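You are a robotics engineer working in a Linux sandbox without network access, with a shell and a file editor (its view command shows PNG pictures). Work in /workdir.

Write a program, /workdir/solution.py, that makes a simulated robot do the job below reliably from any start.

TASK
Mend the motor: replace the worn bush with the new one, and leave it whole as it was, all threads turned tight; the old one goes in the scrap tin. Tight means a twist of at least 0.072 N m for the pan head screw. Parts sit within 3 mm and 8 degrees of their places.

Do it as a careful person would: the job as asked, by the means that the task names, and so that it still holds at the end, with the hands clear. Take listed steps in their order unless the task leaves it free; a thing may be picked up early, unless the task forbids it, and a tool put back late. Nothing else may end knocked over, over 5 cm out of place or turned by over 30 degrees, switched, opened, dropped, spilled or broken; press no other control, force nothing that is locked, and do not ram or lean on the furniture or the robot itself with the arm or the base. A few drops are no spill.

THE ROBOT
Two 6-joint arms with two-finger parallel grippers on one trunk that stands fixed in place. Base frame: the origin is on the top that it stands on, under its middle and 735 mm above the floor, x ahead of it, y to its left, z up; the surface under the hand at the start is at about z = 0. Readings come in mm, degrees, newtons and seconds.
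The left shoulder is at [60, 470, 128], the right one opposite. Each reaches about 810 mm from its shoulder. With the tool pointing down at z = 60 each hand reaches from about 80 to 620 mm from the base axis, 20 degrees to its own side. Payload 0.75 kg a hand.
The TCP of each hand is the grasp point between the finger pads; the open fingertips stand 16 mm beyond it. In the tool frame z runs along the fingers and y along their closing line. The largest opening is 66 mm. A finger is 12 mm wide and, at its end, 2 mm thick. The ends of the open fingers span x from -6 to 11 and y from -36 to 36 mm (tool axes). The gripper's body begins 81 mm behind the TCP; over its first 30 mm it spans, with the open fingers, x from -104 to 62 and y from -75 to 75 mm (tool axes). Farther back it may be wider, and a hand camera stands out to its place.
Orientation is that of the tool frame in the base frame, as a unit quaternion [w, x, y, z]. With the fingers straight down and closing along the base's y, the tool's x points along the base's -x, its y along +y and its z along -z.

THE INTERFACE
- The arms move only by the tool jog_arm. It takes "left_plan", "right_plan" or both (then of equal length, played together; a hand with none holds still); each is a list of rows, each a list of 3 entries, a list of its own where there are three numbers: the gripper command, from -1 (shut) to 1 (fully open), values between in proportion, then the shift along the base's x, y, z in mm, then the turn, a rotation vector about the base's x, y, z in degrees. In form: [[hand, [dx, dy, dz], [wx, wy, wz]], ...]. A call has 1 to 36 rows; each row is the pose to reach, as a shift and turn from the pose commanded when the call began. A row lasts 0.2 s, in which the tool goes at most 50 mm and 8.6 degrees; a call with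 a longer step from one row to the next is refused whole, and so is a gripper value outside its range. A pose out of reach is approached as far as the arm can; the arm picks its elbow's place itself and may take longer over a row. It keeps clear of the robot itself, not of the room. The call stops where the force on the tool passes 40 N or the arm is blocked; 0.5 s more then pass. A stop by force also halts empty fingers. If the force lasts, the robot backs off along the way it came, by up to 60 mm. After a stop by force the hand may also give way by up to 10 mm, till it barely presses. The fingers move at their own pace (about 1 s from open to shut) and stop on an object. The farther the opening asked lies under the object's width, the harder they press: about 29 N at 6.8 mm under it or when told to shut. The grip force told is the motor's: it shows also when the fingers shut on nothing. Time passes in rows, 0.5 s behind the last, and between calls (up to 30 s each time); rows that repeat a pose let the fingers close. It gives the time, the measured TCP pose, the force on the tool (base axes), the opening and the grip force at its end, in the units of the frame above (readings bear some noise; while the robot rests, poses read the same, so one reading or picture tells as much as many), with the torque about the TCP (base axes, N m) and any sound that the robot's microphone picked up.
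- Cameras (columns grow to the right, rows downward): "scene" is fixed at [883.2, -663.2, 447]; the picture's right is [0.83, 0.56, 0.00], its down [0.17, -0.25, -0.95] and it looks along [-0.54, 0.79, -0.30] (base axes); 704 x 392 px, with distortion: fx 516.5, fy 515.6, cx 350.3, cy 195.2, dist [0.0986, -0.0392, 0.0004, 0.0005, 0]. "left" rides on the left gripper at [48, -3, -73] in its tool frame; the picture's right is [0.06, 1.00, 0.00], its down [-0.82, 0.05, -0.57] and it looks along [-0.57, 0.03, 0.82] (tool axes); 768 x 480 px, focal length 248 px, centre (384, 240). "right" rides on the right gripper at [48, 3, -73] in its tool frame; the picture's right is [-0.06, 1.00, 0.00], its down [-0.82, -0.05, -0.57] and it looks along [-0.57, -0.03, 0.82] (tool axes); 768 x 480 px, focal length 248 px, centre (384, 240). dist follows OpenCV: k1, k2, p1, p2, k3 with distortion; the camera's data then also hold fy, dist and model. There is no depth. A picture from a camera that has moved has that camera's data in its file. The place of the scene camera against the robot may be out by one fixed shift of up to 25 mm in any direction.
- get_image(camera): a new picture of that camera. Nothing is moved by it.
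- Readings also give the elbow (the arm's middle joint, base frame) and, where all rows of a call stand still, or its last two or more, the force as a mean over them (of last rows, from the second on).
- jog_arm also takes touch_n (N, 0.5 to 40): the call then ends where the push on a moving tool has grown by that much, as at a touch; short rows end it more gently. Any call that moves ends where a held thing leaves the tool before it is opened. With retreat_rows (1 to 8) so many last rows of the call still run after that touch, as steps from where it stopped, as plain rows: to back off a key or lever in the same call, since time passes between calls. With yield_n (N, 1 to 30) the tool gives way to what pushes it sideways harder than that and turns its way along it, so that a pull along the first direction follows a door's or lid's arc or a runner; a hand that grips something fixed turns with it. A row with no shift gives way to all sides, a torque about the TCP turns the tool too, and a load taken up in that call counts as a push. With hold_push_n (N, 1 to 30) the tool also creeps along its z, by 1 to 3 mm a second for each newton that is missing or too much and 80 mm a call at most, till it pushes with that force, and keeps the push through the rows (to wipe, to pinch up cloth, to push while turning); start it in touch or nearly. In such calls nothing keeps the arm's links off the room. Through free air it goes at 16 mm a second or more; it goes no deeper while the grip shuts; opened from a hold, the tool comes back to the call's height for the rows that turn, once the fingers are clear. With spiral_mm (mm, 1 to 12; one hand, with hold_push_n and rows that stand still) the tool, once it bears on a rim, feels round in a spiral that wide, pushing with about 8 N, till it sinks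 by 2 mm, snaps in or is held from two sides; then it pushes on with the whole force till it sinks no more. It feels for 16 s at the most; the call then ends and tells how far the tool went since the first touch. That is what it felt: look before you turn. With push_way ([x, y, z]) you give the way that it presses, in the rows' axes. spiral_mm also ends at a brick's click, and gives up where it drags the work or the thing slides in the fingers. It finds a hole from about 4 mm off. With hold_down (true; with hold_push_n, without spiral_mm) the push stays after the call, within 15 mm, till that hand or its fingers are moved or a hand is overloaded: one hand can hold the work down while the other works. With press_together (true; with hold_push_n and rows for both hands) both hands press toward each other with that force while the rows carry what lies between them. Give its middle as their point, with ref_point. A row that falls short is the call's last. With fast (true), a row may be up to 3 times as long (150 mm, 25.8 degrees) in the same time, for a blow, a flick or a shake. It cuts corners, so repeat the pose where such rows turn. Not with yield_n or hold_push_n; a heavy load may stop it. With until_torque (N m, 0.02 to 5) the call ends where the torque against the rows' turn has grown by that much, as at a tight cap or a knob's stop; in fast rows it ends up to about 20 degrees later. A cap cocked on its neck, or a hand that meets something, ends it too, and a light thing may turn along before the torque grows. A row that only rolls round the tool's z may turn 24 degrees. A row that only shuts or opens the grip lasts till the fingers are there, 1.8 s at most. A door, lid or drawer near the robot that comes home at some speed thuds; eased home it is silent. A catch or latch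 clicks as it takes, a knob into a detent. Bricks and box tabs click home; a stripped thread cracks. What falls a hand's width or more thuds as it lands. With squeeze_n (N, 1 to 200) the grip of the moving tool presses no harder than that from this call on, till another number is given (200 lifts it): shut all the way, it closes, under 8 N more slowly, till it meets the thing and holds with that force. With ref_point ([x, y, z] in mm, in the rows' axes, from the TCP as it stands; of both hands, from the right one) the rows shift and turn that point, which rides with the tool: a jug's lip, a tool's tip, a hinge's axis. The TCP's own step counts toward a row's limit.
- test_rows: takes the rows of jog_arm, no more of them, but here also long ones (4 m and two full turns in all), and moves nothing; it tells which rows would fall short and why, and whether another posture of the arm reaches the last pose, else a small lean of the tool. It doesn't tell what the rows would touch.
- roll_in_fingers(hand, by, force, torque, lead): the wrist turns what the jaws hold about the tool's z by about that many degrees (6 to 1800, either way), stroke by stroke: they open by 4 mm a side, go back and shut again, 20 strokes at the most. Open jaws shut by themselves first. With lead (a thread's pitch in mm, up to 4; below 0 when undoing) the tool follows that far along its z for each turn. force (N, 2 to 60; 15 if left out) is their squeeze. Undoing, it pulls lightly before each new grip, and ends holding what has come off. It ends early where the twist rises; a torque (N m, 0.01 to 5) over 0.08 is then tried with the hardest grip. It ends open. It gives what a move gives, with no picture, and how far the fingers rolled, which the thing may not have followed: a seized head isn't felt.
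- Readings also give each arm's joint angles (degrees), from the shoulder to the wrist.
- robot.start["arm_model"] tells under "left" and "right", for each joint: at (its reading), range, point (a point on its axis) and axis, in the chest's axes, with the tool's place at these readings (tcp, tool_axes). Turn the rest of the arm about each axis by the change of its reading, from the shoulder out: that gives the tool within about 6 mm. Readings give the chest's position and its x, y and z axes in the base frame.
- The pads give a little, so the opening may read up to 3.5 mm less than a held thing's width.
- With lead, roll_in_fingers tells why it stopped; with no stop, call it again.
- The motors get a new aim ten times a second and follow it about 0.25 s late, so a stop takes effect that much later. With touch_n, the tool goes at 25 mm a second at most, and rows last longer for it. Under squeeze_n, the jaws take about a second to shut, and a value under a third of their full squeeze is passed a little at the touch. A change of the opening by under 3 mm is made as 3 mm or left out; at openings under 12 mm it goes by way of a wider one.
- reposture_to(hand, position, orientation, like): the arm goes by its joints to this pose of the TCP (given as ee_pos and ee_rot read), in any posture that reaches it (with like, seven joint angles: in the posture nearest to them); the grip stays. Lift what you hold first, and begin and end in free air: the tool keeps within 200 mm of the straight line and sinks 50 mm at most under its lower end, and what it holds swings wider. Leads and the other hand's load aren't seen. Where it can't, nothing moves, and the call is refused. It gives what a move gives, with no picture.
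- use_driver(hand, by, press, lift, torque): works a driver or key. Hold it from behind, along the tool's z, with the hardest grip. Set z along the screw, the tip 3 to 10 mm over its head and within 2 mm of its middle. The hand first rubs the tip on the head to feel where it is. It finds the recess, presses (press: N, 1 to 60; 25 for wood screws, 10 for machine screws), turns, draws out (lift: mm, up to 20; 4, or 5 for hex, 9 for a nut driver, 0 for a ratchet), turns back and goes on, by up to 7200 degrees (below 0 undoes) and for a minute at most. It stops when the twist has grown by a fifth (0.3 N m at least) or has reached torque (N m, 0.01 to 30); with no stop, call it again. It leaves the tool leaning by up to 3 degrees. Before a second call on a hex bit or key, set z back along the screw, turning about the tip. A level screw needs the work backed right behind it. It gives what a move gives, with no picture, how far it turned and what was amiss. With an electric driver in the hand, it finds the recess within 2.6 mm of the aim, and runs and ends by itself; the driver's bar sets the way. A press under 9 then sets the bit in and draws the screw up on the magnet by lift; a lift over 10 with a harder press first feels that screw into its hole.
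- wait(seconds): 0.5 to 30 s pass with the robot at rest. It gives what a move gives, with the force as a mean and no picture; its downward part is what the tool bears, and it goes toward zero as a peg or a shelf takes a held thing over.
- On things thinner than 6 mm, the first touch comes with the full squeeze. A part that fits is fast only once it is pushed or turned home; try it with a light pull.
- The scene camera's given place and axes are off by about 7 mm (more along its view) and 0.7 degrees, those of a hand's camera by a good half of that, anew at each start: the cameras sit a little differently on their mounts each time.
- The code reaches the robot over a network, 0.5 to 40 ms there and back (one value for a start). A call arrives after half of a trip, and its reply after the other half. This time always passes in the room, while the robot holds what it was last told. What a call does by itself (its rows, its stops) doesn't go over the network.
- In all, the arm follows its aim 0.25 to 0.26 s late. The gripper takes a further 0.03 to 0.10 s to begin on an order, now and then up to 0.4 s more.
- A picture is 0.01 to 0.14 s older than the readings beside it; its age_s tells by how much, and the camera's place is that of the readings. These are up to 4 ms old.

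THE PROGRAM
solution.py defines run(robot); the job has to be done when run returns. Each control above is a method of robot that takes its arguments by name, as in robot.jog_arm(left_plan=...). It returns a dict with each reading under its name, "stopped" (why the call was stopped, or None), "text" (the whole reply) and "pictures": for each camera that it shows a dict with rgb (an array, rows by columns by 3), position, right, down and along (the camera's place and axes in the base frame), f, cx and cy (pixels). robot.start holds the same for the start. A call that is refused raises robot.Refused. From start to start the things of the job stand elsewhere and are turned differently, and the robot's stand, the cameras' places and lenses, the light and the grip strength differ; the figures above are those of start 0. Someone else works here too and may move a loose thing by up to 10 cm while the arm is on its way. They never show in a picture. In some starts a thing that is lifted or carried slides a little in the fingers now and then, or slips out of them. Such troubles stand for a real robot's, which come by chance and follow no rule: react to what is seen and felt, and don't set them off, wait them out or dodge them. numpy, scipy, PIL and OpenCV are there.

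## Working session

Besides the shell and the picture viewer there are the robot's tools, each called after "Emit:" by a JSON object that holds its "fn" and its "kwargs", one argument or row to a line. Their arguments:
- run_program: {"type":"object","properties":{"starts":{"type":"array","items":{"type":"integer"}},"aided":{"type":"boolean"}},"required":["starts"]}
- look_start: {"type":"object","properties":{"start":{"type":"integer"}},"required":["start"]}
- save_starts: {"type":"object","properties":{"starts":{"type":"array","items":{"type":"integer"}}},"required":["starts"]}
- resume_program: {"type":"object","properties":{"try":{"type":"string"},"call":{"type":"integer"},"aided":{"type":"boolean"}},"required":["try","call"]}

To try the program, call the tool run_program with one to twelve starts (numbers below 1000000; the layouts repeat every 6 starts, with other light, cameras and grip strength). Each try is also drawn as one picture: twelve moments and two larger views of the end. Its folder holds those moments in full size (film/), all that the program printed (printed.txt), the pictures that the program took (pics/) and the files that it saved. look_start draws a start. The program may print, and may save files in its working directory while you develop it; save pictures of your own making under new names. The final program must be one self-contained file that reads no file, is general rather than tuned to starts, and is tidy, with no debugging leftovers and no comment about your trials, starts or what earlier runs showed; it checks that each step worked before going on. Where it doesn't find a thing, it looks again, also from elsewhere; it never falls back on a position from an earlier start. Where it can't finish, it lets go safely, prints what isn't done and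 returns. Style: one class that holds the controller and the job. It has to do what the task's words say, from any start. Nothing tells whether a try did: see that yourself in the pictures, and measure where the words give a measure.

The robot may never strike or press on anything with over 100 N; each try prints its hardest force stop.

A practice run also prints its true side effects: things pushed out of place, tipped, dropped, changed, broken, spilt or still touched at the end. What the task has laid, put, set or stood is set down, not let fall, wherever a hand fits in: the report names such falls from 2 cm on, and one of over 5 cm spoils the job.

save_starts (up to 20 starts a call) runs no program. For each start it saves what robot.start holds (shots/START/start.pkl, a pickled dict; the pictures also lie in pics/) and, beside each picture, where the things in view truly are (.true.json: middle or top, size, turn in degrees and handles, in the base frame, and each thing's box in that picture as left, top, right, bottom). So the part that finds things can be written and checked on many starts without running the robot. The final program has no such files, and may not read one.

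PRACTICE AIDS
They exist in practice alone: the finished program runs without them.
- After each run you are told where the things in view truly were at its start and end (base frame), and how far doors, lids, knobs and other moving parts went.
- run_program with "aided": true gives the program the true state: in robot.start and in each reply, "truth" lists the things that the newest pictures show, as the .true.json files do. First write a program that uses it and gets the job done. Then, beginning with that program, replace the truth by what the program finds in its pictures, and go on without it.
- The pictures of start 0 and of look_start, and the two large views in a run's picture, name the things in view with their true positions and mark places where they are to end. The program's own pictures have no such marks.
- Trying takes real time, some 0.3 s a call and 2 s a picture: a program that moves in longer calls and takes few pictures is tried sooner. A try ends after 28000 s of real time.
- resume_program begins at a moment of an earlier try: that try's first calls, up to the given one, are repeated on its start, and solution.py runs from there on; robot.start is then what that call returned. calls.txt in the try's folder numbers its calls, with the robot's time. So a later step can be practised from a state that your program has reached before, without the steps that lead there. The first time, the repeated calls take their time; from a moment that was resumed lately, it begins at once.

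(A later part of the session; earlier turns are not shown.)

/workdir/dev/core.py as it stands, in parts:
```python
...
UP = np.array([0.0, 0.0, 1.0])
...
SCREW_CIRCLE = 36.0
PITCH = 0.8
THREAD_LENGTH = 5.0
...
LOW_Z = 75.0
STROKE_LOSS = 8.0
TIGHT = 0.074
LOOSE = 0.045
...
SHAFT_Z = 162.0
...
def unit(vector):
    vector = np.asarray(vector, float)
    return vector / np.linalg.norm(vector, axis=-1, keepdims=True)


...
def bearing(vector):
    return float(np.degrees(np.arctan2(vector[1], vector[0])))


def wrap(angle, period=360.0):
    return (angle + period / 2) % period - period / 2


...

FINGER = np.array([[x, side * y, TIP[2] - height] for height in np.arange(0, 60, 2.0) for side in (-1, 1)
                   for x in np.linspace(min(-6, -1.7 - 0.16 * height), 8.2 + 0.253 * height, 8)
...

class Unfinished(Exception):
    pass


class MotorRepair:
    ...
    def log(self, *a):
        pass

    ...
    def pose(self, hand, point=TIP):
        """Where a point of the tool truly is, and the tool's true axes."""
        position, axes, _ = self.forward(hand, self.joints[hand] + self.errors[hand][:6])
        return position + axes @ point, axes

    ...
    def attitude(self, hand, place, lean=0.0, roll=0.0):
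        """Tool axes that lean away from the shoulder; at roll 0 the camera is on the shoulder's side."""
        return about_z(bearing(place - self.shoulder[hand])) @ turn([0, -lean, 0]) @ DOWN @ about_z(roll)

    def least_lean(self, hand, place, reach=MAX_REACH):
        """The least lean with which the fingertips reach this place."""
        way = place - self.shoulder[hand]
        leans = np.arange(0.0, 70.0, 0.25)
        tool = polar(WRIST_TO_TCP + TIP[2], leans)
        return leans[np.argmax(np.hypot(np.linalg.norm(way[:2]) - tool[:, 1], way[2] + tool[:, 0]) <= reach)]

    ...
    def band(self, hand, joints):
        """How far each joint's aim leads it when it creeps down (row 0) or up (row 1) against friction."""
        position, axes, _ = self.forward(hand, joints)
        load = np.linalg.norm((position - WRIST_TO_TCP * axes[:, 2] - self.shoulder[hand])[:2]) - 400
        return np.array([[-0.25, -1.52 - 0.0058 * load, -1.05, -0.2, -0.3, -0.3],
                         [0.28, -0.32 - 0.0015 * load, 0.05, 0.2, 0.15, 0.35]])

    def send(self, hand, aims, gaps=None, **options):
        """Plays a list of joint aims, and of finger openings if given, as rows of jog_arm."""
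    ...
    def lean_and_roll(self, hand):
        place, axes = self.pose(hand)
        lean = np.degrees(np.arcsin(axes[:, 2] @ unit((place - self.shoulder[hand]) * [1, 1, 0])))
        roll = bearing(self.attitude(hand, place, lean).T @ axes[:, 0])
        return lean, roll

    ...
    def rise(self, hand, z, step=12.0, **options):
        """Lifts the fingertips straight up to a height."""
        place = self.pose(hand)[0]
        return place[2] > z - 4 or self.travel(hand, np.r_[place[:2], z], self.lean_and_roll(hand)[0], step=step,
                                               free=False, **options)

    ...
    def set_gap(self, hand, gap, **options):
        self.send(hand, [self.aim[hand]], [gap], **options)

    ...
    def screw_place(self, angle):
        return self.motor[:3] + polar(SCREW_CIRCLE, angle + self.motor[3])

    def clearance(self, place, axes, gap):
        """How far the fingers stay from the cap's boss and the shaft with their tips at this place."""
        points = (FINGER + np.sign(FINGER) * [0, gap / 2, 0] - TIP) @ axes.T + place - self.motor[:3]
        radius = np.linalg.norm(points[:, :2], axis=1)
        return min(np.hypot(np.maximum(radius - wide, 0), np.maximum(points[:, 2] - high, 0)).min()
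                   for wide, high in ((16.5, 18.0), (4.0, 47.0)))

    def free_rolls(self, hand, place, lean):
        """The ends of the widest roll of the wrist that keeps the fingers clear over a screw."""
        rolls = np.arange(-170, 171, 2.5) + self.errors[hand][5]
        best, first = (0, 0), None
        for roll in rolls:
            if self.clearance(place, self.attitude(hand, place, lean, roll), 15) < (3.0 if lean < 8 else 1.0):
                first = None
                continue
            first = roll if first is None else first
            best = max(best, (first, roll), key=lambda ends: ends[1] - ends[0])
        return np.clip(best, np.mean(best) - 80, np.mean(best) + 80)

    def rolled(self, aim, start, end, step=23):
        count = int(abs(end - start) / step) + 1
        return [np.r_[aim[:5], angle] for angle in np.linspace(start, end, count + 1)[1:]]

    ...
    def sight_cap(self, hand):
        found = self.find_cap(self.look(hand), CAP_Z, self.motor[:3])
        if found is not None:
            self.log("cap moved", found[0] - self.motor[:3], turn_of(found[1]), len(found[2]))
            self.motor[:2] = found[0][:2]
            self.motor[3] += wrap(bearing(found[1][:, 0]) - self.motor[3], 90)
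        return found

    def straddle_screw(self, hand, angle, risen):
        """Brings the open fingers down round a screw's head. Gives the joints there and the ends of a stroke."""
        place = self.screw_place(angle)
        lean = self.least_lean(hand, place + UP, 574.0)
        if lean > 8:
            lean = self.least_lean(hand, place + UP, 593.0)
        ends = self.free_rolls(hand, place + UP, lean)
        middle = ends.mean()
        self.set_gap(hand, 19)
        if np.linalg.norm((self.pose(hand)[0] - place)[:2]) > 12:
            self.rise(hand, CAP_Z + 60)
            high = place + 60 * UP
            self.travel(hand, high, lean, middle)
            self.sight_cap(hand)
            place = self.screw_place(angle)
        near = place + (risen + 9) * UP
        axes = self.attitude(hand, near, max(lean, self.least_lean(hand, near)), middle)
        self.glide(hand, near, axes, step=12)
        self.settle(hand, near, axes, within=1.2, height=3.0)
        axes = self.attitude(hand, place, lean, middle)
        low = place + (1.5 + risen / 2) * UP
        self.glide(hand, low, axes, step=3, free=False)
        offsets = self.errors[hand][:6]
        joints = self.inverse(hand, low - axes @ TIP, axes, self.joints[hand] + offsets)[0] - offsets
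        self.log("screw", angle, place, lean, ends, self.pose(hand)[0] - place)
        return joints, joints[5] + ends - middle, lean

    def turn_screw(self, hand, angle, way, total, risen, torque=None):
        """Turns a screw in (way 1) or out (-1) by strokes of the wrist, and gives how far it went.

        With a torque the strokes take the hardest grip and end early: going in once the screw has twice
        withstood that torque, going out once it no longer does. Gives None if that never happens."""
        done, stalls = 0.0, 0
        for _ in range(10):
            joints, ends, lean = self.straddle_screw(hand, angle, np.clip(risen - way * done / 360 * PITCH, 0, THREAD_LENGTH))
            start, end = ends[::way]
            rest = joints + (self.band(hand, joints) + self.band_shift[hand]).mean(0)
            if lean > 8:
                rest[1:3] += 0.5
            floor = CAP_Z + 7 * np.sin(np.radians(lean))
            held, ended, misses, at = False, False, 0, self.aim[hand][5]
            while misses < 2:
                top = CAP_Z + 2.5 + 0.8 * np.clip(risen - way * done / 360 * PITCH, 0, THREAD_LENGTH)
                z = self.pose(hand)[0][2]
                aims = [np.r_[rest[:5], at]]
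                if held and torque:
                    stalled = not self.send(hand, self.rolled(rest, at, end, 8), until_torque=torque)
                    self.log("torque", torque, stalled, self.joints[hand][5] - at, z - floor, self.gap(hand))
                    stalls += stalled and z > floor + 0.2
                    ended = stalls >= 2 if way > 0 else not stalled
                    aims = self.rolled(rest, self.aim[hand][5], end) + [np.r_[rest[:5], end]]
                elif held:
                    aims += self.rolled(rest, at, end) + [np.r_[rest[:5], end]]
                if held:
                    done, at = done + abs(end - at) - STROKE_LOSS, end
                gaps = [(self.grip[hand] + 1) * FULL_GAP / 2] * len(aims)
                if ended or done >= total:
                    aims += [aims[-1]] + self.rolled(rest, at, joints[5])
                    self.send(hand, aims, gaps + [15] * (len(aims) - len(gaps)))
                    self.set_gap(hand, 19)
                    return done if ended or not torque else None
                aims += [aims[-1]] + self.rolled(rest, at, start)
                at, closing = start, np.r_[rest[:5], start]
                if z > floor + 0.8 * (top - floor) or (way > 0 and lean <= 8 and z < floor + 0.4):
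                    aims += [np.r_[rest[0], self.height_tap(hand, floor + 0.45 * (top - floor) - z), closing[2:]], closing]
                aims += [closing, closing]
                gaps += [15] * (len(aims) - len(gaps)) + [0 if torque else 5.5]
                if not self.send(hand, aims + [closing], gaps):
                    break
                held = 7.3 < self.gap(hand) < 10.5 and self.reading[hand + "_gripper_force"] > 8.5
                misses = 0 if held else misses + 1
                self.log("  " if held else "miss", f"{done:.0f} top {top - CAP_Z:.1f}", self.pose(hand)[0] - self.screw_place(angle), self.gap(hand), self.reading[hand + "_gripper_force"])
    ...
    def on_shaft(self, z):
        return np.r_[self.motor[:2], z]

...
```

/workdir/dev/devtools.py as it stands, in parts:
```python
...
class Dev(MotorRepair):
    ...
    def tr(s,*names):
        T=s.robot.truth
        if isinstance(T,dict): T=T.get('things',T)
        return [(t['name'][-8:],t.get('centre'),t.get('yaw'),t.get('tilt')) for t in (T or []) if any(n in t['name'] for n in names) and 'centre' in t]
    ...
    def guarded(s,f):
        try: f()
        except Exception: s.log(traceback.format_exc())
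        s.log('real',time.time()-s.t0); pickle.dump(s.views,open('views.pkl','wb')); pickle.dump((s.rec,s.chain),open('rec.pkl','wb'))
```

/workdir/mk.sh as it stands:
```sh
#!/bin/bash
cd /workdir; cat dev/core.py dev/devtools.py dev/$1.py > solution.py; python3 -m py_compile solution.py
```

```bash
cd /workdir; ./L 250
```

```text
[111 219s] cap moved [-3.47  1.35 -0.08] [-0.21 -0.39  1.6 ] 24
[114 222s] settled 2 [ 0.39 -0.94 -1.22 -0.11  0.25 -0.11]
[115 223s] screw 45 [460.47 -19.71 115.  ] 12.25 [-170.12 -127.62] [ 1.49 -0.84  5.11]
[115 223s] in tip [461.95 -20.55 120.11] z [ 0.15  0.17 -0.97] q [  46.68   45.45   37.7     2.8    87.73 -148.81] F [5.6, 5.8, 1.4] M [-0.04, 0.02, -0.01] gap 19.0 0.0 
[117 224s] [  46.71   44.49   36.56    2.73   88.11 -148.75] [-170.04 -127.54]
[118 225s] gap tip [461.85 -20.92 120.44] z [ 0.15  0.16 -0.97] q [  46.7    45.4    37.71    2.71   87.82 -148.69] F [3.3, 4.4, 1.0] M [-0.02, 0.02, -0.04] gap 15.0 0.0 
[119 226s] roll tip [461.42 -21.05 120.48] z [ 0.15  0.16 -0.98] q [  46.7    45.39   37.71    2.78   87.93 -148.7 ] F [0.6, 0.9, -0.3] M [-0.07, 0.04, 0.04] gap 15.0 0.0 
[119 226s] right joints allow a turn about the tool's z of: [320.0, -20.0] [('er motor', [412.0, -49.0, 87.0], 91.0, 0)]
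[120 227s] roll tip [462.22 -21.41 119.12] z [ 0.15  0.16 -0.98] q [  46.71   45.33   38.09    2.53   87.54 -141.3 ] F [3.6, 3.6, 1.1] M [-0.02, 0.02, 0.05] gap 15.0 0.1 
[120 227s] right joints allow a turn about the tool's z of: [310.0, -30.0] [('er motor', [412.0, -49.0, 87.0], 91.0, 0)]
[121 228s] roll tip [464.32 -23.31 119.24] z [ 0.15  0.16 -0.98] q [  46.41   45.39   37.95    2.59   87.66 -134.52] F [-0.4, -2.1, -0.3] M [0.02, 0.02, 0.09] gap 15.0 0.7 
[121 228s] right joints allow a turn about the tool's z of: [300.0, -40.0] [('er motor', [412.0, -49.0, 87.0], 91.0, 0)]
[122 229s] roll tip [465.94 -24.97 119.34] z [ 0.15  0.16 -0.98] q [  46.19   45.39   37.92    2.59   87.72 -128.21] F [0.9, -1.8, 0.8] M [-0.01, 0.1, 0.08] gap 15.0 0.5 
[122 229s] right joints allow a turn about the tool's z of: [300.0, -40.0] [('er motor', [412.0, -49.0, 87.0], 91.0, 0)]
[125 231s] roll tip [463.3  -23.13 121.99] z [ 0.15  0.16 -0.98] q [  46.5    45.5    37.2     2.6    88.42 -148.19] F [-3.4, -4.2, -1.5] M [-0.03, -0.03, -0.03] gap 15.0 0.0 
[125 231s] right joints allow a turn about the tool's z of: [320.0, -20.0] [('er motor', [412.0, -49.0, 87.0], 91.0, 0)]
[126 232s] roll tip [464.05 -21.98 121.63] z [ 0.15  0.17 -0.97] q [  46.48   45.41   37.51    2.69   87.8  -158.29] F [2.8, 2.8, 1.6] M [-0.05, 0.01, -0.04] gap 15.0 0.0 
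[126 232s] right joints allow a turn about the tool's z of: [330.0, -10.0] [('er motor', [412.0, -49.0, 87.0], 91.0, 0)]
[127 232s] roll tip [463.14 -22.65 120.67] z [ 0.15  0.16 -0.98] q [  46.5    45.43   37.59    2.71   88.03 -169.48] F [-2.6, -2.1, -0.6] M [-0.01, -0.05, -0.05] gap 15.0 0.0 
[127 232s] right joints allow a turn about the tool's z of: [340.0, 0.0] [('er motor', [412.0, -49.0, 87.0], 91.0, 0)]
[130 234s] roll tip [462.9  -22.24 120.77] z [ 0.15  0.16 -0.98] q [  46.51   45.43   37.58    2.8    88.01 -149.59] F [-0.5, -2.1, 0.3] M [0.0, -0.04, 0.04] gap 15.0 0.0 
[130 234s] right joints allow a turn about the tool's z of: [320.0, -20.0] [('er motor', [412.0, -49.0, 87.0], 91.0, 0)]
[130 234s] real 14.76
```

```bash
cd /workdir; python3 - <<'EOF'
s=open('dev/core.py').read()
def rep(a,b):
    global s
    assert s.count(a)==1,(s.count(a),a)
    s=s.replace(a,b)
rep("""        rolls = np.arange(-170, 171, 2.5) + self.errors[hand][5]
""","""        rolls = np.arange(-60, 61, 1.5) if lean > 7 else np.arange(-167, 168, 2.5) + self.errors[hand][5]
""")
rep("(3.0 if lean < 8 else 1.0)","(1.0 if lean > 7 else 3.0)")
rep("""        lean = self.least_lean(hand, place + UP, 574.0)
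        if lean > 8:
            lean = self.least_lean(hand, place + UP, 593.0)
""","""        lean = max(min(self.least_lean(hand, place + UP, 574.0), 7.0), self.least_lean(hand, place + UP, 593.0))
""")
s=s.replace("if lean > 8:","if lean > 7:").replace("lean <= 8 and","lean <= 7 and")
rep("aims = self.rolled(rest, self.aim[hand][5], end) + [np.r_[rest[:5], end]]","aims = [np.r_[rest[:5], self.aim[hand][5]]] + self.rolled(rest, self.aim[hand][5], end) + [np.r_[rest[:5], end]]")
open('dev/core.py','w').write(s)
EOF
cat > dev/exp22.py <<'EOF'

def run(robot):
    s=Dev(robot,'/workdir/runs/037_start3/ck_u225.pkl'); s.guarded(lambda: go(s))
def go(s):
    h='right'
    for ang,span,step in ((45,48,4),(315,100,7),(135,100,7),(225,115,7)):
      for way in (1,-1):
        q,ends,lean=s.straddle_screw(h,ang,0)
        rest=q+(s.band(h,q)+s.band_shift[h]).mean(0)
        s.set_gap(h,15); s.send(h,[np.r_[rest[:5],s.aim[h][5]]]); out=[]
        for d in np.arange(span-step*9,span+1,step):
            a=q[5]+way*d
            if abs(a)>172: break
            s.send(h,s.rolled(rest,s.aim[h][5],a)); p,R=s.pose(h); r=s.reading
            out.append(f"{s.lean_and_roll(h)[1]:.0f}:c{s.clearance(p,R,15):.1f} g{r[h+'_gripper_force']:.1f} ({(p-s.screw_place(ang))[0]:.1f},{(p-s.screw_place(ang))[1]:.1f},{p[2]-115:.0f})")
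            if r[h+'_gripper_force']>0.8: break
        s.log('SWEEP',ang,' | '.join(out))
        s.send(h,s.rolled(rest,s.aim[h][5],q[5])); s.set_gap(h,19); s.rise(h,139); s.sight_cap(h)
EOF
./mk.sh exp22
```

```text
(no output)
```

Emit:
{"fn": "resume_program", "kwargs": {
  "try": "037_start3",
  "call": 106
}}

```text
start 3: the program ran to its end; ended at 371 s after 181 calls; force stops 0; side effects: none; picture: runs/039_start3/film.png
truly, at the start (base frame, mm): new bush middle [480.0, 100.0, 22.0], turned 90.0 degrees; vented end cap middle [430.0, -50.0, 104.0], turned 90.0 degrees; pan head screw middle [405.0, -75.0, 110.0], turned 90.0 degrees; pan head screw middle [455.0, -75.0, 110.0], turned 90.0 degrees; pan head screw middle [455.0, -24.0, 110.0], turned 90.0 degrees; scrap tin top [390.0, 250.0, 16.0], turned 90.0 degrees; motor leaflet middle [180.0, -73.0, 133.0], turned 88.0 degrees; customer motor middle [415.0, -50.0, 87.0], turned 90.0 degrees; scrap tin middle [390.0, 250.0, 23.0], turned 90.0 degrees; motor service board middle [460.0, -50.0, 19.0], turned 90.0 degrees; service screwdriver middle [560.0, 240.0, 27.0], turned -90.0 degrees
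truly, at the end (base frame, mm): new bush middle [480.0, 100.0, 22.0], turned 90.0 degrees; oil slinger middle [427.0, -49.0, 114.0], turned 96.0 degrees; vented end cap middle [427.0, -49.0, 104.0], turned 91.0 degrees; bush retainer middle [427.0, -49.0, 95.0], turned 91.0 degrees; pan head screw middle [402.0, -75.0, 115.0], turned 139.0 degrees; pan head screw middle [453.0, -74.0, 110.0], turned 91.0 degrees; pan head screw middle [452.0, -23.0, 110.0], turned 91.0 degrees; scrap tin top [390.0, 250.0, 16.0], turned 90.0 degrees; customer motor middle [412.0, -49.0, 87.0], turned 91.0 degrees; motor service board middle [460.0, -50.0, 19.0], turned 90.0 degrees; motor leaflet middle [180.0, -73.0, 133.0], turned 88.0 degrees; scrap tin middle [390.0, 250.0, 23.0], turned 90.0 degrees; service screwdriver middle [560.0, 240.0, 27.0], turned -90.0 degrees
```

```bash
cd /workdir; ./L 450 | grep -v settled
```

```text
[111 214s] cap moved [-3.38  0.88  0.29] [ 0.11 -0.14  1.71] 26
[115 219s] screw 45 [460.5  -20.12 115.  ] 12.25 [-6. 12.] [0.45 0.83 3.54]
[127 228s] SWEEP 45 14:c0.7 g0.0 (-0.1,-0.2,3) | 18:c0.4 g0.0 (0.0,-0.6,3) | 23:c2.2 g0.1 (1.1,0.0,8) | 27:c1.4 g0.1 (1.1,0.4,7) | 30:c0.7 g0.1 (1.2,0.5,7) | 34:c0.5 g0.0 (1.4,1.0,7) | 38:c0.0 g0.0 (1.7,1.1,8) | 43:c0.0 g0.1 (1.0,0.5,7) | 46:c0.0 g0.1 (1.6,0.6,7) | 50:c0.0 g0.1 (3.5,-0.6,6)
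[132 232s] cap moved [-0.16  0.41  0.35] [-0.23  0.1   1.75] 30
[136 236s] screw 45 [460.32 -19.7  115.  ] 12.0 [-7.5 12. ] [0.35 0.39 2.32]
[148 245s] SWEEP 45 -10:c2.4 g0.1 (1.7,0.1,6) | -13:c1.7 g0.1 (0.7,0.4,6) | -17:c0.9 g0.0 (0.6,-0.5,5) | -21:c0.2 g0.0 (0.2,-0.9,5) | -26:c0.0 g0.1 (0.9,0.7,4) | -29:c0.0 g0.1 (0.4,-0.0,4) | -34:c0.0 g0.0 (0.2,-0.4,8) | -37:c0.0 g0.0 (1.1,0.6,9) | -41:c0.0 g0.1 (1.2,1.7,9) | -45:c0.0 g0.0 (-0.7,3.3,9)
[153 249s] cap moved [0.05 0.23 0.36] [-0.17  0.03  1.77] 31
[158 255s] cap moved [ 0.32 -0.19 -0.47] [-0.51  0.08  1.61] 31
[160 258s] screw 315 [462.18 -70.61 115.  ] 7.0 [-153.37    6.63] [-0.67  0.46  1.57]
[172 267s] SWEEP 315 -37:c5.4 g0.2 (0.6,0.5,3) | -30:c5.2 g0.0 (0.5,-0.1,3) | -23:c5.1 g0.1 (-0.1,-0.6,3) | -16:c5.0 g0.0 (0.4,0.4,3) | -9:c5.9 g0.0 (0.2,-0.5,3) | -2:c6.0 g0.0 (-0.2,-0.2,4) | 5:c5.8 g0.1 (0.5,0.7,4) | 12:c5.4 g0.1 (-0.0,0.0,4) | 19:c4.8 g0.1 (-0.1,-0.1,6) | 26:c3.0 g0.0 (1.5,1.3,5)
[177 272s] cap moved [-0.27  0.05 -0.17] [-0.51  0.04  1.84] 18
[180 274s] screw 315 [462.01 -70.46 115.  ] 7.0 [-153.37    6.63] [0.66 1.19 5.01]
[191 283s] SWEEP 315 -110:c11.2 g0.0 (0.2,0.3,4) | -117:c10.1 g0.0 (0.9,0.8,5) | -124:c8.6 g0.0 (1.0,1.1,5) | -131:c7.3 g0.1 (1.0,1.1,4) | -138:c6.6 g0.1 (1.0,0.5,4) | -145:c5.5 g0.0 (0.7,0.7,4) | -152:c5.2 g0.0 (0.6,0.4,4) | -159:c5.2 g0.1 (0.7,0.5,4) | -166:c5.4 g0.0 (0.8,0.7,4)
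[196 288s] cap moved [-0.19 -0.28 -0.4 ] [-0.6  -0.14  1.81] 19
[201 296s] cap moved [ 0.1  -0.59  0.05] [0.04 0.13 1.8 ] 31
[206 302s] screw 135 [409.41 -22.06 115.  ] 7.0 [ -5.87 154.13] [-0.58 -0.33  1.89]
[217 310s] SWEEP 135 110:c11.4 g0.0 (0.2,-0.3,4) | 118:c9.7 g0.0 (0.7,-0.1,4) | 124:c7.9 g0.0 (1.0,-0.3,4) | 131:c7.0 g0.1 (0.6,-0.2,5) | 138:c5.8 g0.0 (0.5,-0.5,5) | 146:c6.8 g0.0 (-0.1,1.4,5) | 152:c5.5 g0.1 (0.6,1.4,4) | 159:c5.4 g0.1 (-0.0,1.0,4) | 166:c5.9 g0.1 (-0.2,0.7,5)
[222 314s] cap moved [ 0.18  0.24 -0.04] [-0.06 -0.22  1.86] 19
[226 318s] screw 135 [409.56 -21.84 115.  ] 7.0 [ -5.87 154.13] [1.06 1.36 7.26]
[238 327s] SWEEP 135 38:c5.9 g0.1 (1.0,1.1,8) | 31:c5.7 g0.1 (1.2,1.4,8) | 24:c5.9 g0.1 (0.5,1.0,7) | 17:c6.3 g0.1 (0.7,1.3,6) | 10:c6.5 g0.1 (1.1,1.7,5) | 2:c6.6 g0.0 (0.4,0.9,5) | -4:c5.3 g0.1 (0.4,-0.2,4) | -12:c5.3 g0.1 (0.0,0.1,6) | -19:c3.5 g0.0 (0.7,1.4,4) | -26:c2.5 g0.1 (-0.0,-0.0,4)
[243 331s] cap moved [-0.14  0.06  0.36] [0.16 0.1  1.72] 17
[248 337s] cap moved [ 0.25 -0.19 -0.39] [-0.07  0.09  1.75] 30
[250 340s] screw 225 [411.27 -72.82 115.  ] 0.0 [-78.37  81.63] [1.   0.72 6.22]
[262 349s] SWEEP 225 53:c4.4 g0.0 (1.2,1.7,5) | 60:c4.7 g0.1 (-1.3,3.4,5) | 67:c4.7 g0.0 (-0.5,1.9,6) | 74:c4.3 g0.2 (-0.3,2.3,6) | 81:c4.3 g0.0 (0.0,2.6,6) | 88:c5.9 g0.1 (-0.3,1.5,6) | 95:c5.0 g0.2 (0.6,2.3,6) | 102:c4.6 g0.2 (0.2,2.0,4) | 109:c4.6 g0.0 (-0.7,1.6,4) | 116:c2.6 g0.0 (0.0,2.0,4)
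[267 354s] cap moved [-0.22  0.56  0.03] [-0.37 -0.03  1.9 ] 13
[270 357s] screw 225 [411.12 -72.32 115.  ] 0.0 [-78.37  81.63] [0.59 0.04 0.73]
[282 366s] SWEEP 225 -50:c5.7 g0.1 (0.8,-0.4,4) | -57:c5.1 g0.1 (2.3,-1.3,4) | -64:c5.3 g0.1 (4.7,-3.5,5) | -71:c3.8 g0.0 (2.7,-0.1,5) | -78:c5.1 g0.0 (1.9,-0.9,5) | -85:c6.1 g0.1 (1.7,-1.2,5) | -92:c4.5 g0.1 (3.0,0.3,5) | -99:c5.5 g0.1 (1.9,-0.6,5) | -106:c4.4 g0.0 (2.6,-0.7,5) | -113:c2.3 g0.1 (3.0,-0.1,3)
[287 371s] cap moved [ 0.2  -0.13 -0.02] [-0.3  -0.01  1.83] 14
[287 371s] real 88.24
```

```bash
cd /workdir; python3 - <<'EOF'
s=open('dev/core.py').read()
def rep(a,b):
    global s
    assert s.count(a)==1,(s.count(a),a)
    s=s.replace(a,b)
i=s.index("    def clearance("); j=s.index("    def rolled(")
s=s[:i]+s[j:]
i=s.index("FINGER = np.array("); j=s.index("class Unfinished")
s=s[:i]+s[j:]
i=s.index("        lean = max(min(self.least_lean(hand, place + UP, 574.0)"); j=s.index("        self.set_gap(hand, 19)\n        if np.linalg.norm((self.pose")
s=s[:i]+'''        far = (place - self.motor[:3]) @ unit(place - self.shoulder[hand]) > SCREW_CIRCLE / 2
        lean = self.least_lean(hand, place + UP, 593.0 if far else 583.0)
        middle = wrap(bearing(self.attitude(hand, place, lean).T @ (place - self.on_shaft(SHAFT_Z))), 180 if far else 360)
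'''+s[j:]
rep("""        self.log("screw", angle, place, lean, ends, self.pose(hand)[0] - place)
        return joints, joints[5] + ends - middle, lean
""","""        self.log("screw", angle, place, lean, middle, self.pose(hand)[0] - place)
        return joints, lean, far
""")
rep("""            joints, ends, lean = self.straddle_screw(hand, angle, np.clip(risen - way * done / 360 * PITCH, 0, THREAD_LENGTH))
            start, end = ends[::way]
""","""            joints, lean, far = self.straddle_screw(hand, angle, np.clip(risen - way * done / 360 * PITCH, 0, THREAD_LENGTH))
            start, end = joints[5] + way * np.array([-1, 1]) * (27 if far else 50)
""")
rep("            if lean > 7:\n","            if far:\n"); rep("lean <= 7 and","not far and")
rep("Gives the joints there and the ends of a stroke.","Gives the joints and the lean there, and whether\n        the screw lies behind the shaft, where the arm is stretched and the fingers have little room.")
open('dev/core.py','w').write(s)
EOF
cat > dev/exp22.py <<'EOF'

def run(robot):
    s=Dev(robot,'/workdir/runs/037_start3/ck_u225.pkl'); s.guarded(lambda: go(s))
def go(s):
    h='right'; log=s.log
    def lg(*a):
        if a[0] in('torque','  ','miss'):
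            if a[0]=='torque': s.robot.get_image(camera='scene'); a=a+([(t[1][2],t[2]) for t in s.tr('head') if t[1][0]>430 and t[1][1]>-50],)
            log('>',*a)
        elif a[0]!='settled': log(*a)
    s.log=lg
    s.turn_screw(h,45,-1,900,0,LOOSE)
    s.turn_screw(h,45,-1,600,0); s.rise(h,175); s.sight_cap(h); s.log(s.tr('head','customer'))
    s.turn_screw(h,45,1,500,1.4); s.rise(h,175); s.sight_cap(h); s.log(s.tr('head','customer'))
    s.log(s.turn_screw(h,45,1,700,0,TIGHT))
    s.log(s.turn_screw(h,45,1,200,0,0.09))
    s.rise(h,175); s.sight_cap(h); s.log(s.tr('head','customer'))
EOF
./mk.sh exp22
```

```text
(no output)
```

Emit:
{"fn": "resume_program", "kwargs": {
  "try": "037_start3",
  "call": 106,
  "aided": true
}}

```text
start 3: the program ran to its end; ended at 451 s after 133 calls; force stops 0; side effects: none; picture: runs/040_start3/film.png
truly, at the start (base frame, mm): new bush middle [480.0, 100.0, 22.0], turned 90.0 degrees; vented end cap middle [430.0, -50.0, 104.0], turned 90.0 degrees; pan head screw middle [405.0, -75.0, 110.0], turned 90.0 degrees; pan head screw middle [455.0, -75.0, 110.0], turned 90.0 degrees; pan head screw middle [455.0, -24.0, 110.0], turned 90.0 degrees; scrap tin top [390.0, 250.0, 16.0], turned 90.0 degrees; motor leaflet middle [180.0, -73.0, 133.0], turned 88.0 degrees; customer motor middle [415.0, -50.0, 87.0], turned 90.0 degrees; scrap tin middle [390.0, 250.0, 23.0], turned 90.0 degrees; motor service board middle [460.0, -50.0, 19.0], turned 90.0 degrees; service screwdriver middle [560.0, 240.0, 27.0], turned -90.0 degrees
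truly, at the end (base frame, mm): new bush middle [480.0, 100.0, 22.0], turned 90.0 degrees; oil slinger middle [429.0, -49.0, 114.0], turned 96.0 degrees; vented end cap middle [429.0, -49.0, 104.0], turned 91.0 degrees; bush retainer middle [429.0, -49.0, 95.0], turned 91.0 degrees; pan head screw middle [403.0, -24.0, 110.0], turned 91.0 degrees; pan head screw middle [404.0, -75.0, 115.0], turned 139.0 degrees; pan head screw middle [455.0, -74.0, 110.0], turned 91.0 degrees; pan head screw middle [454.0, -23.0, 110.0], turned 60.0 degrees; scrap tin top [390.0, 250.0, 16.0], turned 90.0 degrees; customer motor middle [414.0, -49.0, 87.0], turned 91.0 degrees; motor service board middle [460.0, -50.0, 19.0], turned 90.0 degrees; scrap tin middle [390.0, 250.0, 23.0], turned 90.0 degrees; service screwdriver middle [560.0, 240.0, 27.0], turned -90.0 degrees; motor leaflet middle [180.0, -73.0, 133.0], turned 88.0 degrees
```

```bash
cd /workdir; ./L 250 | grep -v STOP | cut -d']' -f2-
```

```text
 cap moved [-3.33  0.96  0.44] [-0.14  0.08  1.7 ] 25
 screw 45 [460.56 -20.04 115.  ] 12.25 3.25 [ 2.55 -1.13  4.21]
 >    0 top 2.5 [0.8  0.4  2.25] 7.4 33.3
 > torque 0.04 False -53.25 0.77 7.4 [(110.0, 133.0)]
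 screw 45 [460.56 -20.04 115.  ] 11.75 2.29 [-0.05  0.34  5.06]
 >    0 top 2.5 [-0.12 -0.13  2.32] 7.5 24.5
 >    46 top 2.5 [-1.22 -0.6   2.94] 7.5 23.9
 >    92 top 2.6 [ 0.95 -0.27  2.71] 7.5 23.4
 >    138 top 2.7 [-0.17 -0.66  3.02] 7.5 23.6
 >    184 top 2.7 [-0.33 -0.63  3.01] 7.5 24.2
 >    230 top 2.8 [-0.08 -0.7   2.5 ] 7.4 23.8
 >    276 top 2.9 [ 0.39 -0.59  2.57] 7.5 23.7
 >    322 top 3.0 [ 0.24 -0.47  3.12] 7.5 23.5
 >    368 top 3.1 [ 0.12 -0.57  3.1 ] 7.5 23.5
 >    414 top 3.2 [ 1.11 -0.15  2.99] 7.4 23.9
 >    460 top 3.2 [1.44 0.02 3.12] 7.7 22.3
 >    506 top 3.3 [ 0.07 -0.43  3.18] 7.5 24.0
 >    552 top 3.4 [ 1.23 -0.08  2.83] 7.7 22.4
 >    598 top 3.5 [0.24 0.19 3.27] 7.5 22.2
 cap moved [1.18 0.23 0.07] [-0.04  0.21  1.3 ] 31
 [('ad screw', [402.0, -24.0, 110.0], 91.0, 0), ('ad screw', [403.0, -75.0, 115.0], 139.0, 0), ('ad screw', [454.0, -74.0, 110.0], 91.0, 0), ('ad screw', [453.0, -23.0, 111.0], 2.0, 0), ('er motor', [413.0, -49.0, 87.0], 91.0, 0)]
 screw 45 [461.92 -19.99 115.  ] 12.0 2.74 [1.1  0.93 4.3 ]
 >    0 top 3.6 [-0.03  1.82  2.59] 7.8 22.0
 >    46 top 3.6 [-0.62 -0.29  2.9 ] 7.7 22.4
 >    92 top 3.5 [-0.08  1.3   2.57] 7.8 23.9
 >    138 top 3.5 [-0.08  0.71  2.76] 7.7 22.0
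 >    184 top 3.4 [-0.33 -0.23  2.83] 7.4 24.0
 >    230 top 3.3 [-0.24  0.24  2.76] 7.5 22.3
 >    276 top 3.2 [-0.51 -1.01  2.64] 7.4 22.2
 >    322 top 3.1 [-0.19  0.49  2.87] 7.4 24.5
 >    368 top 3.0 [-0.04  0.64  2.61] 7.5 24.4
 >    414 top 3.0 [-0.28 -0.01  2.73] 7.7 21.2
 >    460 top 2.9 [-0.04  0.63  2.65] 7.5 24.3
 cap moved [ 0.23 -0.01  0.2 ] [-0.13  0.11  1.12] 29
 [('ad screw', [403.0, -24.0, 110.0], 91.0, 0), ('ad screw', [403.0, -75.0, 115.0], 139.0, 0), ('ad screw', [454.0, -74.0, 110.0], 91.0, 0), ('ad screw', [454.0, -23.0, 110.0], -132.0, 0), ('er motor', [414.0, -49.0, 87.0], 90.0, 0)]
 screw 45 [462.23 -20.07 115.  ] 12.25 2.98 [ 1.53 -0.01  5.51]
 >    0 top 2.5 [-0.52 -0.24  2.69] 7.4 33.2
 > torque 0.07 False 53.44 1.2 7.4 [(110.0, 173.0)]
 >    46 top 2.5 [-0.67 -0.89  2.98] 7.4 33.6
 > torque 0.07 False 53.55 1.5 7.4 [(110.0, 137.0)]
 >    92 top 2.5 [-0.48 -0.37  3.11] 7.4 32.8
 > torque 0.07 False 53.54 1.62 7.4 [(110.0, 90.0)]
 >    138 top 2.5 [-0.13  0.59  2.34] 7.4 32.8
 > torque 0.07 True 24.55 0.85 7.5 [(110.0, 79.0)]
 >    184 top 2.5 [-0.14  1.21  2.56] 7.8 32.8
 > torque 0.07 True 34.37 1.07 7.4 [(110.0, 64.0)]
 230.0
 screw 45 [462.23 -20.07 115.  ] 12.25 2.98 [-0.06  0.45  5.51]
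 >    0 top 2.5 [-0.44 -0.33  2.61] 7.4 32.8
 > torque 0.09 False 53.43 1.12 7.4 [(110.0, 60.0)]
 >    46 top 2.5 [-0.37  0.33  2.49] 7.4 33.4
 > torque 0.09 True 53.63 1.0 0.0 [(110.0, 60.0)]
 > miss 92 top 2.5 [-1.42 -1.32  3.39] 6.6 32.9
 > miss 92 top 2.5 [-1.44 -0.92  3.03] 6.9 33.0
 cap moved [0.29 0.35 0.2 ] [-0.33  0.07  1.88] 34
 screw 45 [462.18 -19.4  115.  ] 12.25 1.96 [0.28 0.48 3.12]
 > miss 92 top 2.5 [-0.96  1.18  5.  ] 0.0 25.9
 > miss 92 top 2.5 [-2.21  0.79  5.23] 0.0 26.1
 cap moved [-0.17  0.14  0.45] [-0.3   0.02  1.85] 33
 screw 45 [462.02 -19.27 115.  ] 12.25 2.03 [0.95 0.11 2.4 ]
 >    92 top 2.5 [-0.27  0.12  2.37] 7.4 33.1
 > torque 0.09 False 53.4 0.88 7.4 [(110.0, 61.0)]
 >    138 top 2.5 [0.04 0.29 2.24] 7.4 33.0
 > torque 0.09 False 53.4 0.76 7.4 [(110.0, 60.0)]
 >    184 top 2.5 [0.61 0.66 2.7 ] 7.4 32.7
 > torque 0.09 False 53.29 1.22 7.4 [(110.0, 60.0)]
 None
 cap moved [ 0.57 -1.02  0.27] [-0.14  0.03  1.3 ] 27
 [('ad screw', [403.0, -24.0, 110.0], 91.0, 0), ('ad screw', [404.0, -75.0, 115.0], 139.0, 0), ('ad screw', [455.0, -74.0, 110.0], 91.0, 0), ('ad screw', [454.0, -23.0, 110.0], 60.0, 0), ('er motor', [414.0, -49.0, 87.0], 91.0, 0)]
 real 363.47
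```

```bash
cd /workdir; sed -i 's/^STROKE_LOSS = 8.0/STROKE_LOSS = 10.0/' dev/core.py; ./mk.sh full
```

```text
(no output)
```

Emit:
{"fn": "run_program", "kwargs": {
  "starts": [1,3,8,10],
  "aided": true
}}

```text
start 1: the program ran to its end; ended at 1587 s after 934 calls; force stops 0; side effects: none; picture: runs/041_start1/film.png
truly, at the start (base frame, mm): new bush middle [480.0, 100.0, 22.0], turned 90.0 degrees; vented end cap middle [430.0, -50.0, 104.0], turned 90.0 degrees; pan head screw middle [405.0, -25.0, 110.0], turned 90.0 degrees; pan head screw middle [405.0, -75.0, 110.0], turned 90.0 degrees; pan head screw middle [455.0, -75.0, 110.0], turned 90.0 degrees; pan head screw middle [455.0, -25.0, 110.0], turned 90.0 degrees; scrap tin top [390.0, 250.0, 16.0], turned 90.0 degrees; motor leaflet middle [164.0, -117.0, 133.0], turned 90.0 degrees; customer motor middle [415.0, -50.0, 87.0], turned 90.0 degrees; scrap tin middle [390.0, 250.0, 23.0], turned 90.0 degrees; motor service board middle [460.0, -50.0, 19.0], turned 90.0 degrees; service screwdriver middle [560.0, 240.0, 27.0], turned -90.0 degrees
truly, at the end (base frame, mm): new bush middle [429.0, -49.0, 90.0], turned 60.0 degrees; oil felt ring middle [429.0, -50.0, 104.0], turned 82.0 degrees; oil slinger middle [429.0, -50.0, 115.0], turned 85.0 degrees; vented end cap middle [430.0, -49.0, 104.0], turned 91.0 degrees; bush retainer middle [429.0, -50.0, 96.0], turned 92.0 degrees; pan head screw middle [405.0, -68.0, 118.0], turned -175.0 degrees; pan head screw middle [455.0, -69.0, 118.0], turned -170.0 degrees; pan head screw middle [458.0, -18.0, 118.0], turned 133.0 degrees; worn bush middle [391.0, 249.0, 26.0], turned 124.0 degrees; scrap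 tin top [390.0, 250.0, 16.0], turned 90.0 degrees; customer motor middle [414.0, -50.0, 87.0], turned 91.0 degrees; motor service board middle [460.0, -50.0, 19.0], turned 90.0 degrees; scrap tin middle [390.0, 250.0, 23.0], turned 90.0 degrees; motor leaflet middle [164.0, -117.0, 133.0], turned 90.0 degrees; service screwdriver middle [560.0, 240.0, 27.0], turned -90.0 degrees

start 3: the program ran to its end; ended at 1914 s after 1034 calls; force stops 0; side effects: none; picture: runs/041_start3/film.png
truly, at the start (base frame, mm): new bush middle [480.0, 100.0, 22.0], turned 90.0 degrees; vented end cap middle [430.0, -50.0, 104.0], turned 90.0 degrees; pan head screw middle [405.0, -75.0, 110.0], turned 90.0 degrees; pan head screw middle [455.0, -75.0, 110.0], turned 90.0 degrees; pan head screw middle [455.0, -24.0, 110.0], turned 90.0 degrees; scrap tin top [390.0, 250.0, 16.0], turned 90.0 degrees; motor leaflet middle [180.0, -73.0, 133.0], turned 88.0 degrees; customer motor middle [415.0, -50.0, 87.0], turned 90.0 degrees; scrap tin middle [390.0, 250.0, 23.0], turned 90.0 degrees; motor service board middle [460.0, -50.0, 19.0], turned 90.0 degrees; service screwdriver middle [560.0, 240.0, 27.0], turned -90.0 degrees
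truly, at the end (base frame, mm): new bush middle [431.0, -49.0, 90.0], turned 62.0 degrees; oil felt ring middle [430.0, -49.0, 104.0], turned 84.0 degrees; oil slinger middle [430.0, -49.0, 115.0], turned 84.0 degrees; vented end cap middle [431.0, -49.0, 104.0], turned 91.0 degrees; bush retainer middle [430.0, -49.0, 96.0], turned 95.0 degrees; pan head screw middle [405.0, -24.0, 115.0], turned 170.0 degrees; pan head screw middle [406.0, -75.0, 110.0], turned 157.0 degrees; pan head screw middle [463.0, -82.0, 118.0], turned 111.0 degrees; pan head screw middle [456.0, -24.0, 110.0], turned 95.0 degrees; worn bush middle [390.0, 251.0, 26.0], turned 124.0 degrees; customer motor middle [416.0, -50.0, 87.0], turned 91.0 degrees; motor service board middle [460.0, -50.0, 19.0], turned 90.0 degrees; scrap tin middle [390.0, 250.0, 23.0], turned 90.0 degrees; motor leaflet middle [180.0, -73.0, 133.0], turned 88.0 degrees; service screwdriver middle [560.0, 240.0, 27.0], turned -90.0 degrees

start 8: the program ran to its end; ended at 401 s after 243 calls; force stops 0; side effects: none; picture: runs/041_start8/film.png
truly, at the start (base frame, mm): new bush middle [480.0, 100.0, 22.0], turned 90.0 degrees; oil slinger middle [430.0, -50.0, 114.0], turned 90.0 degrees; vented end cap middle [430.0, -50.0, 104.0], turned 90.0 degrees; bush retainer middle [430.0, -50.0, 95.0], turned 90.0 degrees; pan head screw middle [405.0, -75.0, 110.0], turned 90.0 degrees; pan head screw middle [455.0, -75.0, 110.0], turned 90.0 degrees; pan head screw middle [455.0, -25.0, 110.0], turned 90.0 degrees; scrap tin top [390.0, 250.0, 16.0], turned 90.0 degrees; motor leaflet middle [175.0, -35.0, 133.0], turned 88.0 degrees; customer motor middle [415.0, -50.0, 87.0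], turned 90.0 degrees; scrap tin middle [390.0, 250.0, 23.0], turned 90.0 degrees; motor service board middle [460.0, -50.0, 19.0], turned 90.0 degrees; service screwdriver middle [560.0, 240.0, 27.0], turned -90.0 degrees
truly, at the end (base frame, mm): new bush middle [480.0, 100.0, 22.0], turned 90.0 degrees; oil slinger middle [431.0, -50.0, 114.0], turned 87.0 degrees; vented end cap middle [431.0, -50.0, 104.0], turned 89.0 degrees; bush retainer middle [431.0, -50.0, 95.0], turned 89.0 degrees; pan head screw middle [406.0, -24.0, 110.0], turned 90.0 degrees; pan head screw middle [405.0, -76.0, 115.0], turned 168.0 degrees; pan head screw middle [456.0, -76.0, 110.0], turned 90.0 degrees; pan head screw middle [457.0, -25.0, 110.0], turned 86.0 degrees; scrap tin top [390.0, 250.0, 16.0], turned 90.0 degrees; customer motor middle [416.0, -50.0, 87.0], turned 89.0 degrees; motor service board middle [460.0, -50.0, 19.0], turned 90.0 degrees; scrap tin middle [390.0, 250.0, 23.0], turned 90.0 degrees; motor leaflet middle [175.0, -35.0, 133.0], turned 88.0 degrees; service screwdriver middle [560.0, 240.0, 27.0], turned -90.0 degrees

start 10: the program ran to its end; ended at 398 s after 249 calls; force stops 0; side effects: none; picture: runs/041_start10/film.png
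truly, at the start (base frame, mm): new bush middle [480.0, 100.0, 22.0], turned 90.0 degrees; oil slinger middle [430.0, -50.0, 114.0], turned 90.0 degrees; vented end cap middle [430.0, -50.0, 104.0], turned 90.0 degrees; bush retainer middle [430.0, -50.0, 95.0], turned 90.0 degrees; pan head screw middle [405.0, -24.0, 110.0], turned 90.0 degrees; pan head screw middle [405.0, -75.0, 110.0], turned 90.0 degrees; pan head screw middle [455.0, -75.0, 110.0], turned 90.0 degrees; pan head screw middle [455.0, -24.0, 110.0], turned 90.0 degrees; scrap tin top [390.0, 250.0, 16.0], turned 90.0 degrees; customer motor middle [415.0, -50.0, 87.0], turned 90.0 degrees; motor leaflet middle [167.0, -18.0, 133.0], turned 88.0 degrees; scrap tin middle [390.0, 250.0, 23.0], turned 90.0 degrees; motor service board middle [460.0, -50.0, 19.0], turned 90.0 degrees; service screwdriver middle [560.0, 240.0, 27.0], turned -90.0 degrees
truly, at the end (base frame, mm): new bush middle [480.0, 100.0, 22.0], turned 90.0 degrees; oil slinger middle [431.0, -49.0, 114.0], turned 90.0 degrees; vented end cap middle [431.0, -49.0, 104.0], turned 90.0 degrees; bush retainer middle [431.0, -49.0, 95.0], turned 90.0 degrees; pan head screw middle [406.0, -24.0, 110.0], turned 90.0 degrees; pan head screw middle [406.0, -74.0, 115.0], turned 155.0 degrees; pan head screw middle [456.0, -75.0, 110.0], turned 90.0 degrees; pan head screw middle [456.0, -24.0, 110.0], turned 88.0 degrees; scrap tin top [390.0, 250.0, 16.0], turned 90.0 degrees; customer motor middle [416.0, -49.0, 87.0], turned 90.0 degrees; motor service board middle [460.0, -50.0, 19.0], turned 90.0 degrees; scrap tin middle [390.0, 250.0, 23.0], turned 90.0 degrees; service screwdriver middle [560.0, 240.0, 27.0], turned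 -90.0 degrees; motor leaflet middle [167.0, -18.0, 133.0], turned 88.0 degrees
```

```bash
cd /workdir; for s in 8 10; do echo == $s; grep -v "] view\|settled\|TRUTH" runs/041_start$s/log.txt | sed -n '/CHECKPOINT u225/,$p' | cut -c1-120 | head -24; done
```

```text
== 8
[121 255s] CHECKPOINT u225 call 121
[126 260s] cap moved [ 0.31 -0.06 -0.04] [0.33 0.19 0.45] 27
[128 262s] screw 45 [461.1  -20.24 115.  ] 11.75 4.22 [-0.32  0.55  4.49]
[129 266s] STOP stopped in row 9 (right hand): the held thing left the tool; the commanded pose is now the measured one
[136 271s] cap moved [ 0.48 -0.12 -0.11] [0.35 0.28 0.1 ] 35
[139 274s] screw 45 [461.74 -20.52 115.  ] 12.0 4.38 [-0.06 -0.17  3.68]
[140 277s] miss 0 top 2.5 [-1.   -0.53  2.01] 7.2 33.2
[141 279s] miss 0 top 2.5 [-0.58 -0.49  2.46] 7.2 33.3
[147 284s] cap moved [ 0.21  0.12 -0.07] [ 0.31  0.17 -0.08] 28
[150 287s] screw 45 [462.03 -20.48 115.  ] 12.0 4.61 [-0.38  0.76  5.09]
[151 290s] miss 0 top 2.5 [-0.78 -0.25  2.5 ] 7.2 32.8
[152 293s] miss 0 top 2.5 [-0.39 -0.3   2.11] 7.2 33.2
[158 298s] cap moved [-0.01 -0.05 -0.22] [ 0.32  0.24 -0.15] 30
[161 301s] screw 45 [462.06 -20.56 115.  ] 12.0 4.7 [-0.02  0.16  1.85]
[162 303s] miss 0 top 2.5 [ 0.02 -0.08  2.51] 7.2 33.3
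[163 306s] miss 0 top 2.5 [ 0.07 -0.15  2.02] 7.2 32.8
[169 311s] cap moved [ 0.44 -0.13 -0.16] [ 0.29  0.24 -0.06] 28
[172 314s] screw 45 [462.46 -20.65 115.  ] 12.0 4.52 [0.23 0.22 3.52]
[173 317s] miss 0 top 2.5 [-0.87 -0.24  2.18] 7.2 32.9
[174 319s] miss 0 top 2.5 [-0.61 -0.07  2.22] 7.2 33.4
[180 324s] cap moved [-0.29  0.15 -0.03] [ 0.32  0.25 -0.05] 29
[183 327s] screw 45 [462.17 -20.49 115.  ] 12.0 4.54 [-0.46  0.17  3.26]
[184 330s] miss 0 top 2.5 [-0.32 -0.32  2.14] 7.3 33.0
[185 332s] miss 0 top 2.5 [-1.66 -0.61  2.57] 7.2 32.9
== 10
[111 241s] CHECKPOINT u225 call 111
[116 245s] cap moved [-0.25  0.91  0.12] [ 0.5  -0.07 -1.02] 29
[119 249s] screw 45 [456.82 -26.52 115.  ] 10.0 5.48 [-0.08  0.38  2.72]
[120 252s] miss 0 top 2.5 [1.83 0.49 2.18] 7.3 33.2
[121 254s] miss 0 top 2.5 [-0.48 -0.27  2.06] 7.3 33.4
[127 259s] cap moved [ 0.46 -0.16  0.1 ] [ 0.38 -0.07 -1.09] 32
[134 266s] screw 45 [457.3  -26.71 115.  ] 10.0 5.55 [-1.3  -1.14  3.37]
[135 268s] miss 0 top 2.5 [-1.61 -0.55  4.42] 0.0 24.0
[136 271s] miss 0 top 2.5 [-0.16 -2.08  4.44] 0.0 26.1
[142 276s] cap moved [ 0.43 -0.01  0.15] [ 0.26 -0.17 -0.67] 33
[148 282s] screw 45 [457.56 -26.53 115.  ] 10.25 5.04 [-0.65 -1.16  1.92]
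[149 284s] miss 0 top 2.5 [-0.39  0.11  1.93] 7.3 33.4
[150 286s] miss 0 top 2.5 [-0.79 -2.05  4.71] 0.0 24.5
[156 291s] cap moved [-0.1  -0.12  0.03] [ 0.25 -0.07 -0.87] 32
[161 296s] screw 45 [457.55 -26.74 115.  ] 10.0 5.24 [-0.62 -0.83  1.7 ]
[162 298s] miss 0 top 2.5 [-0.86  0.23  2.35] 7.3 32.8
[163 301s] miss 0 top 2.5 [-0.52  0.44  2.06] 7.3 33.0
[169 306s] cap moved [0.16 0.12 0.13] [ 0.23 -0.08 -0.99] 32
[178 314s] screw 45 [457.77 -26.68 115.  ] 10.25 5.43 [-0.11  0.72  1.98]
[179 317s] miss 0 top 2.5 [1.15 0.78 1.99] 7.3 32.8
[180 319s] miss 0 top 2.5 [-1.37 -0.1   2.11] 7.3 33.3
[186 324s] cap moved [-0.07  0.15  0.22] [ 0.29 -0.08 -1.09] 32
[192 330s] screw 45 [457.73 -26.57 115.  ] 10.25 5.57 [-0.32  0.18  1.92]
[193 332s] miss 0 top 2.5 [-1.56 -0.28  2.36] 7.3 33.0
```

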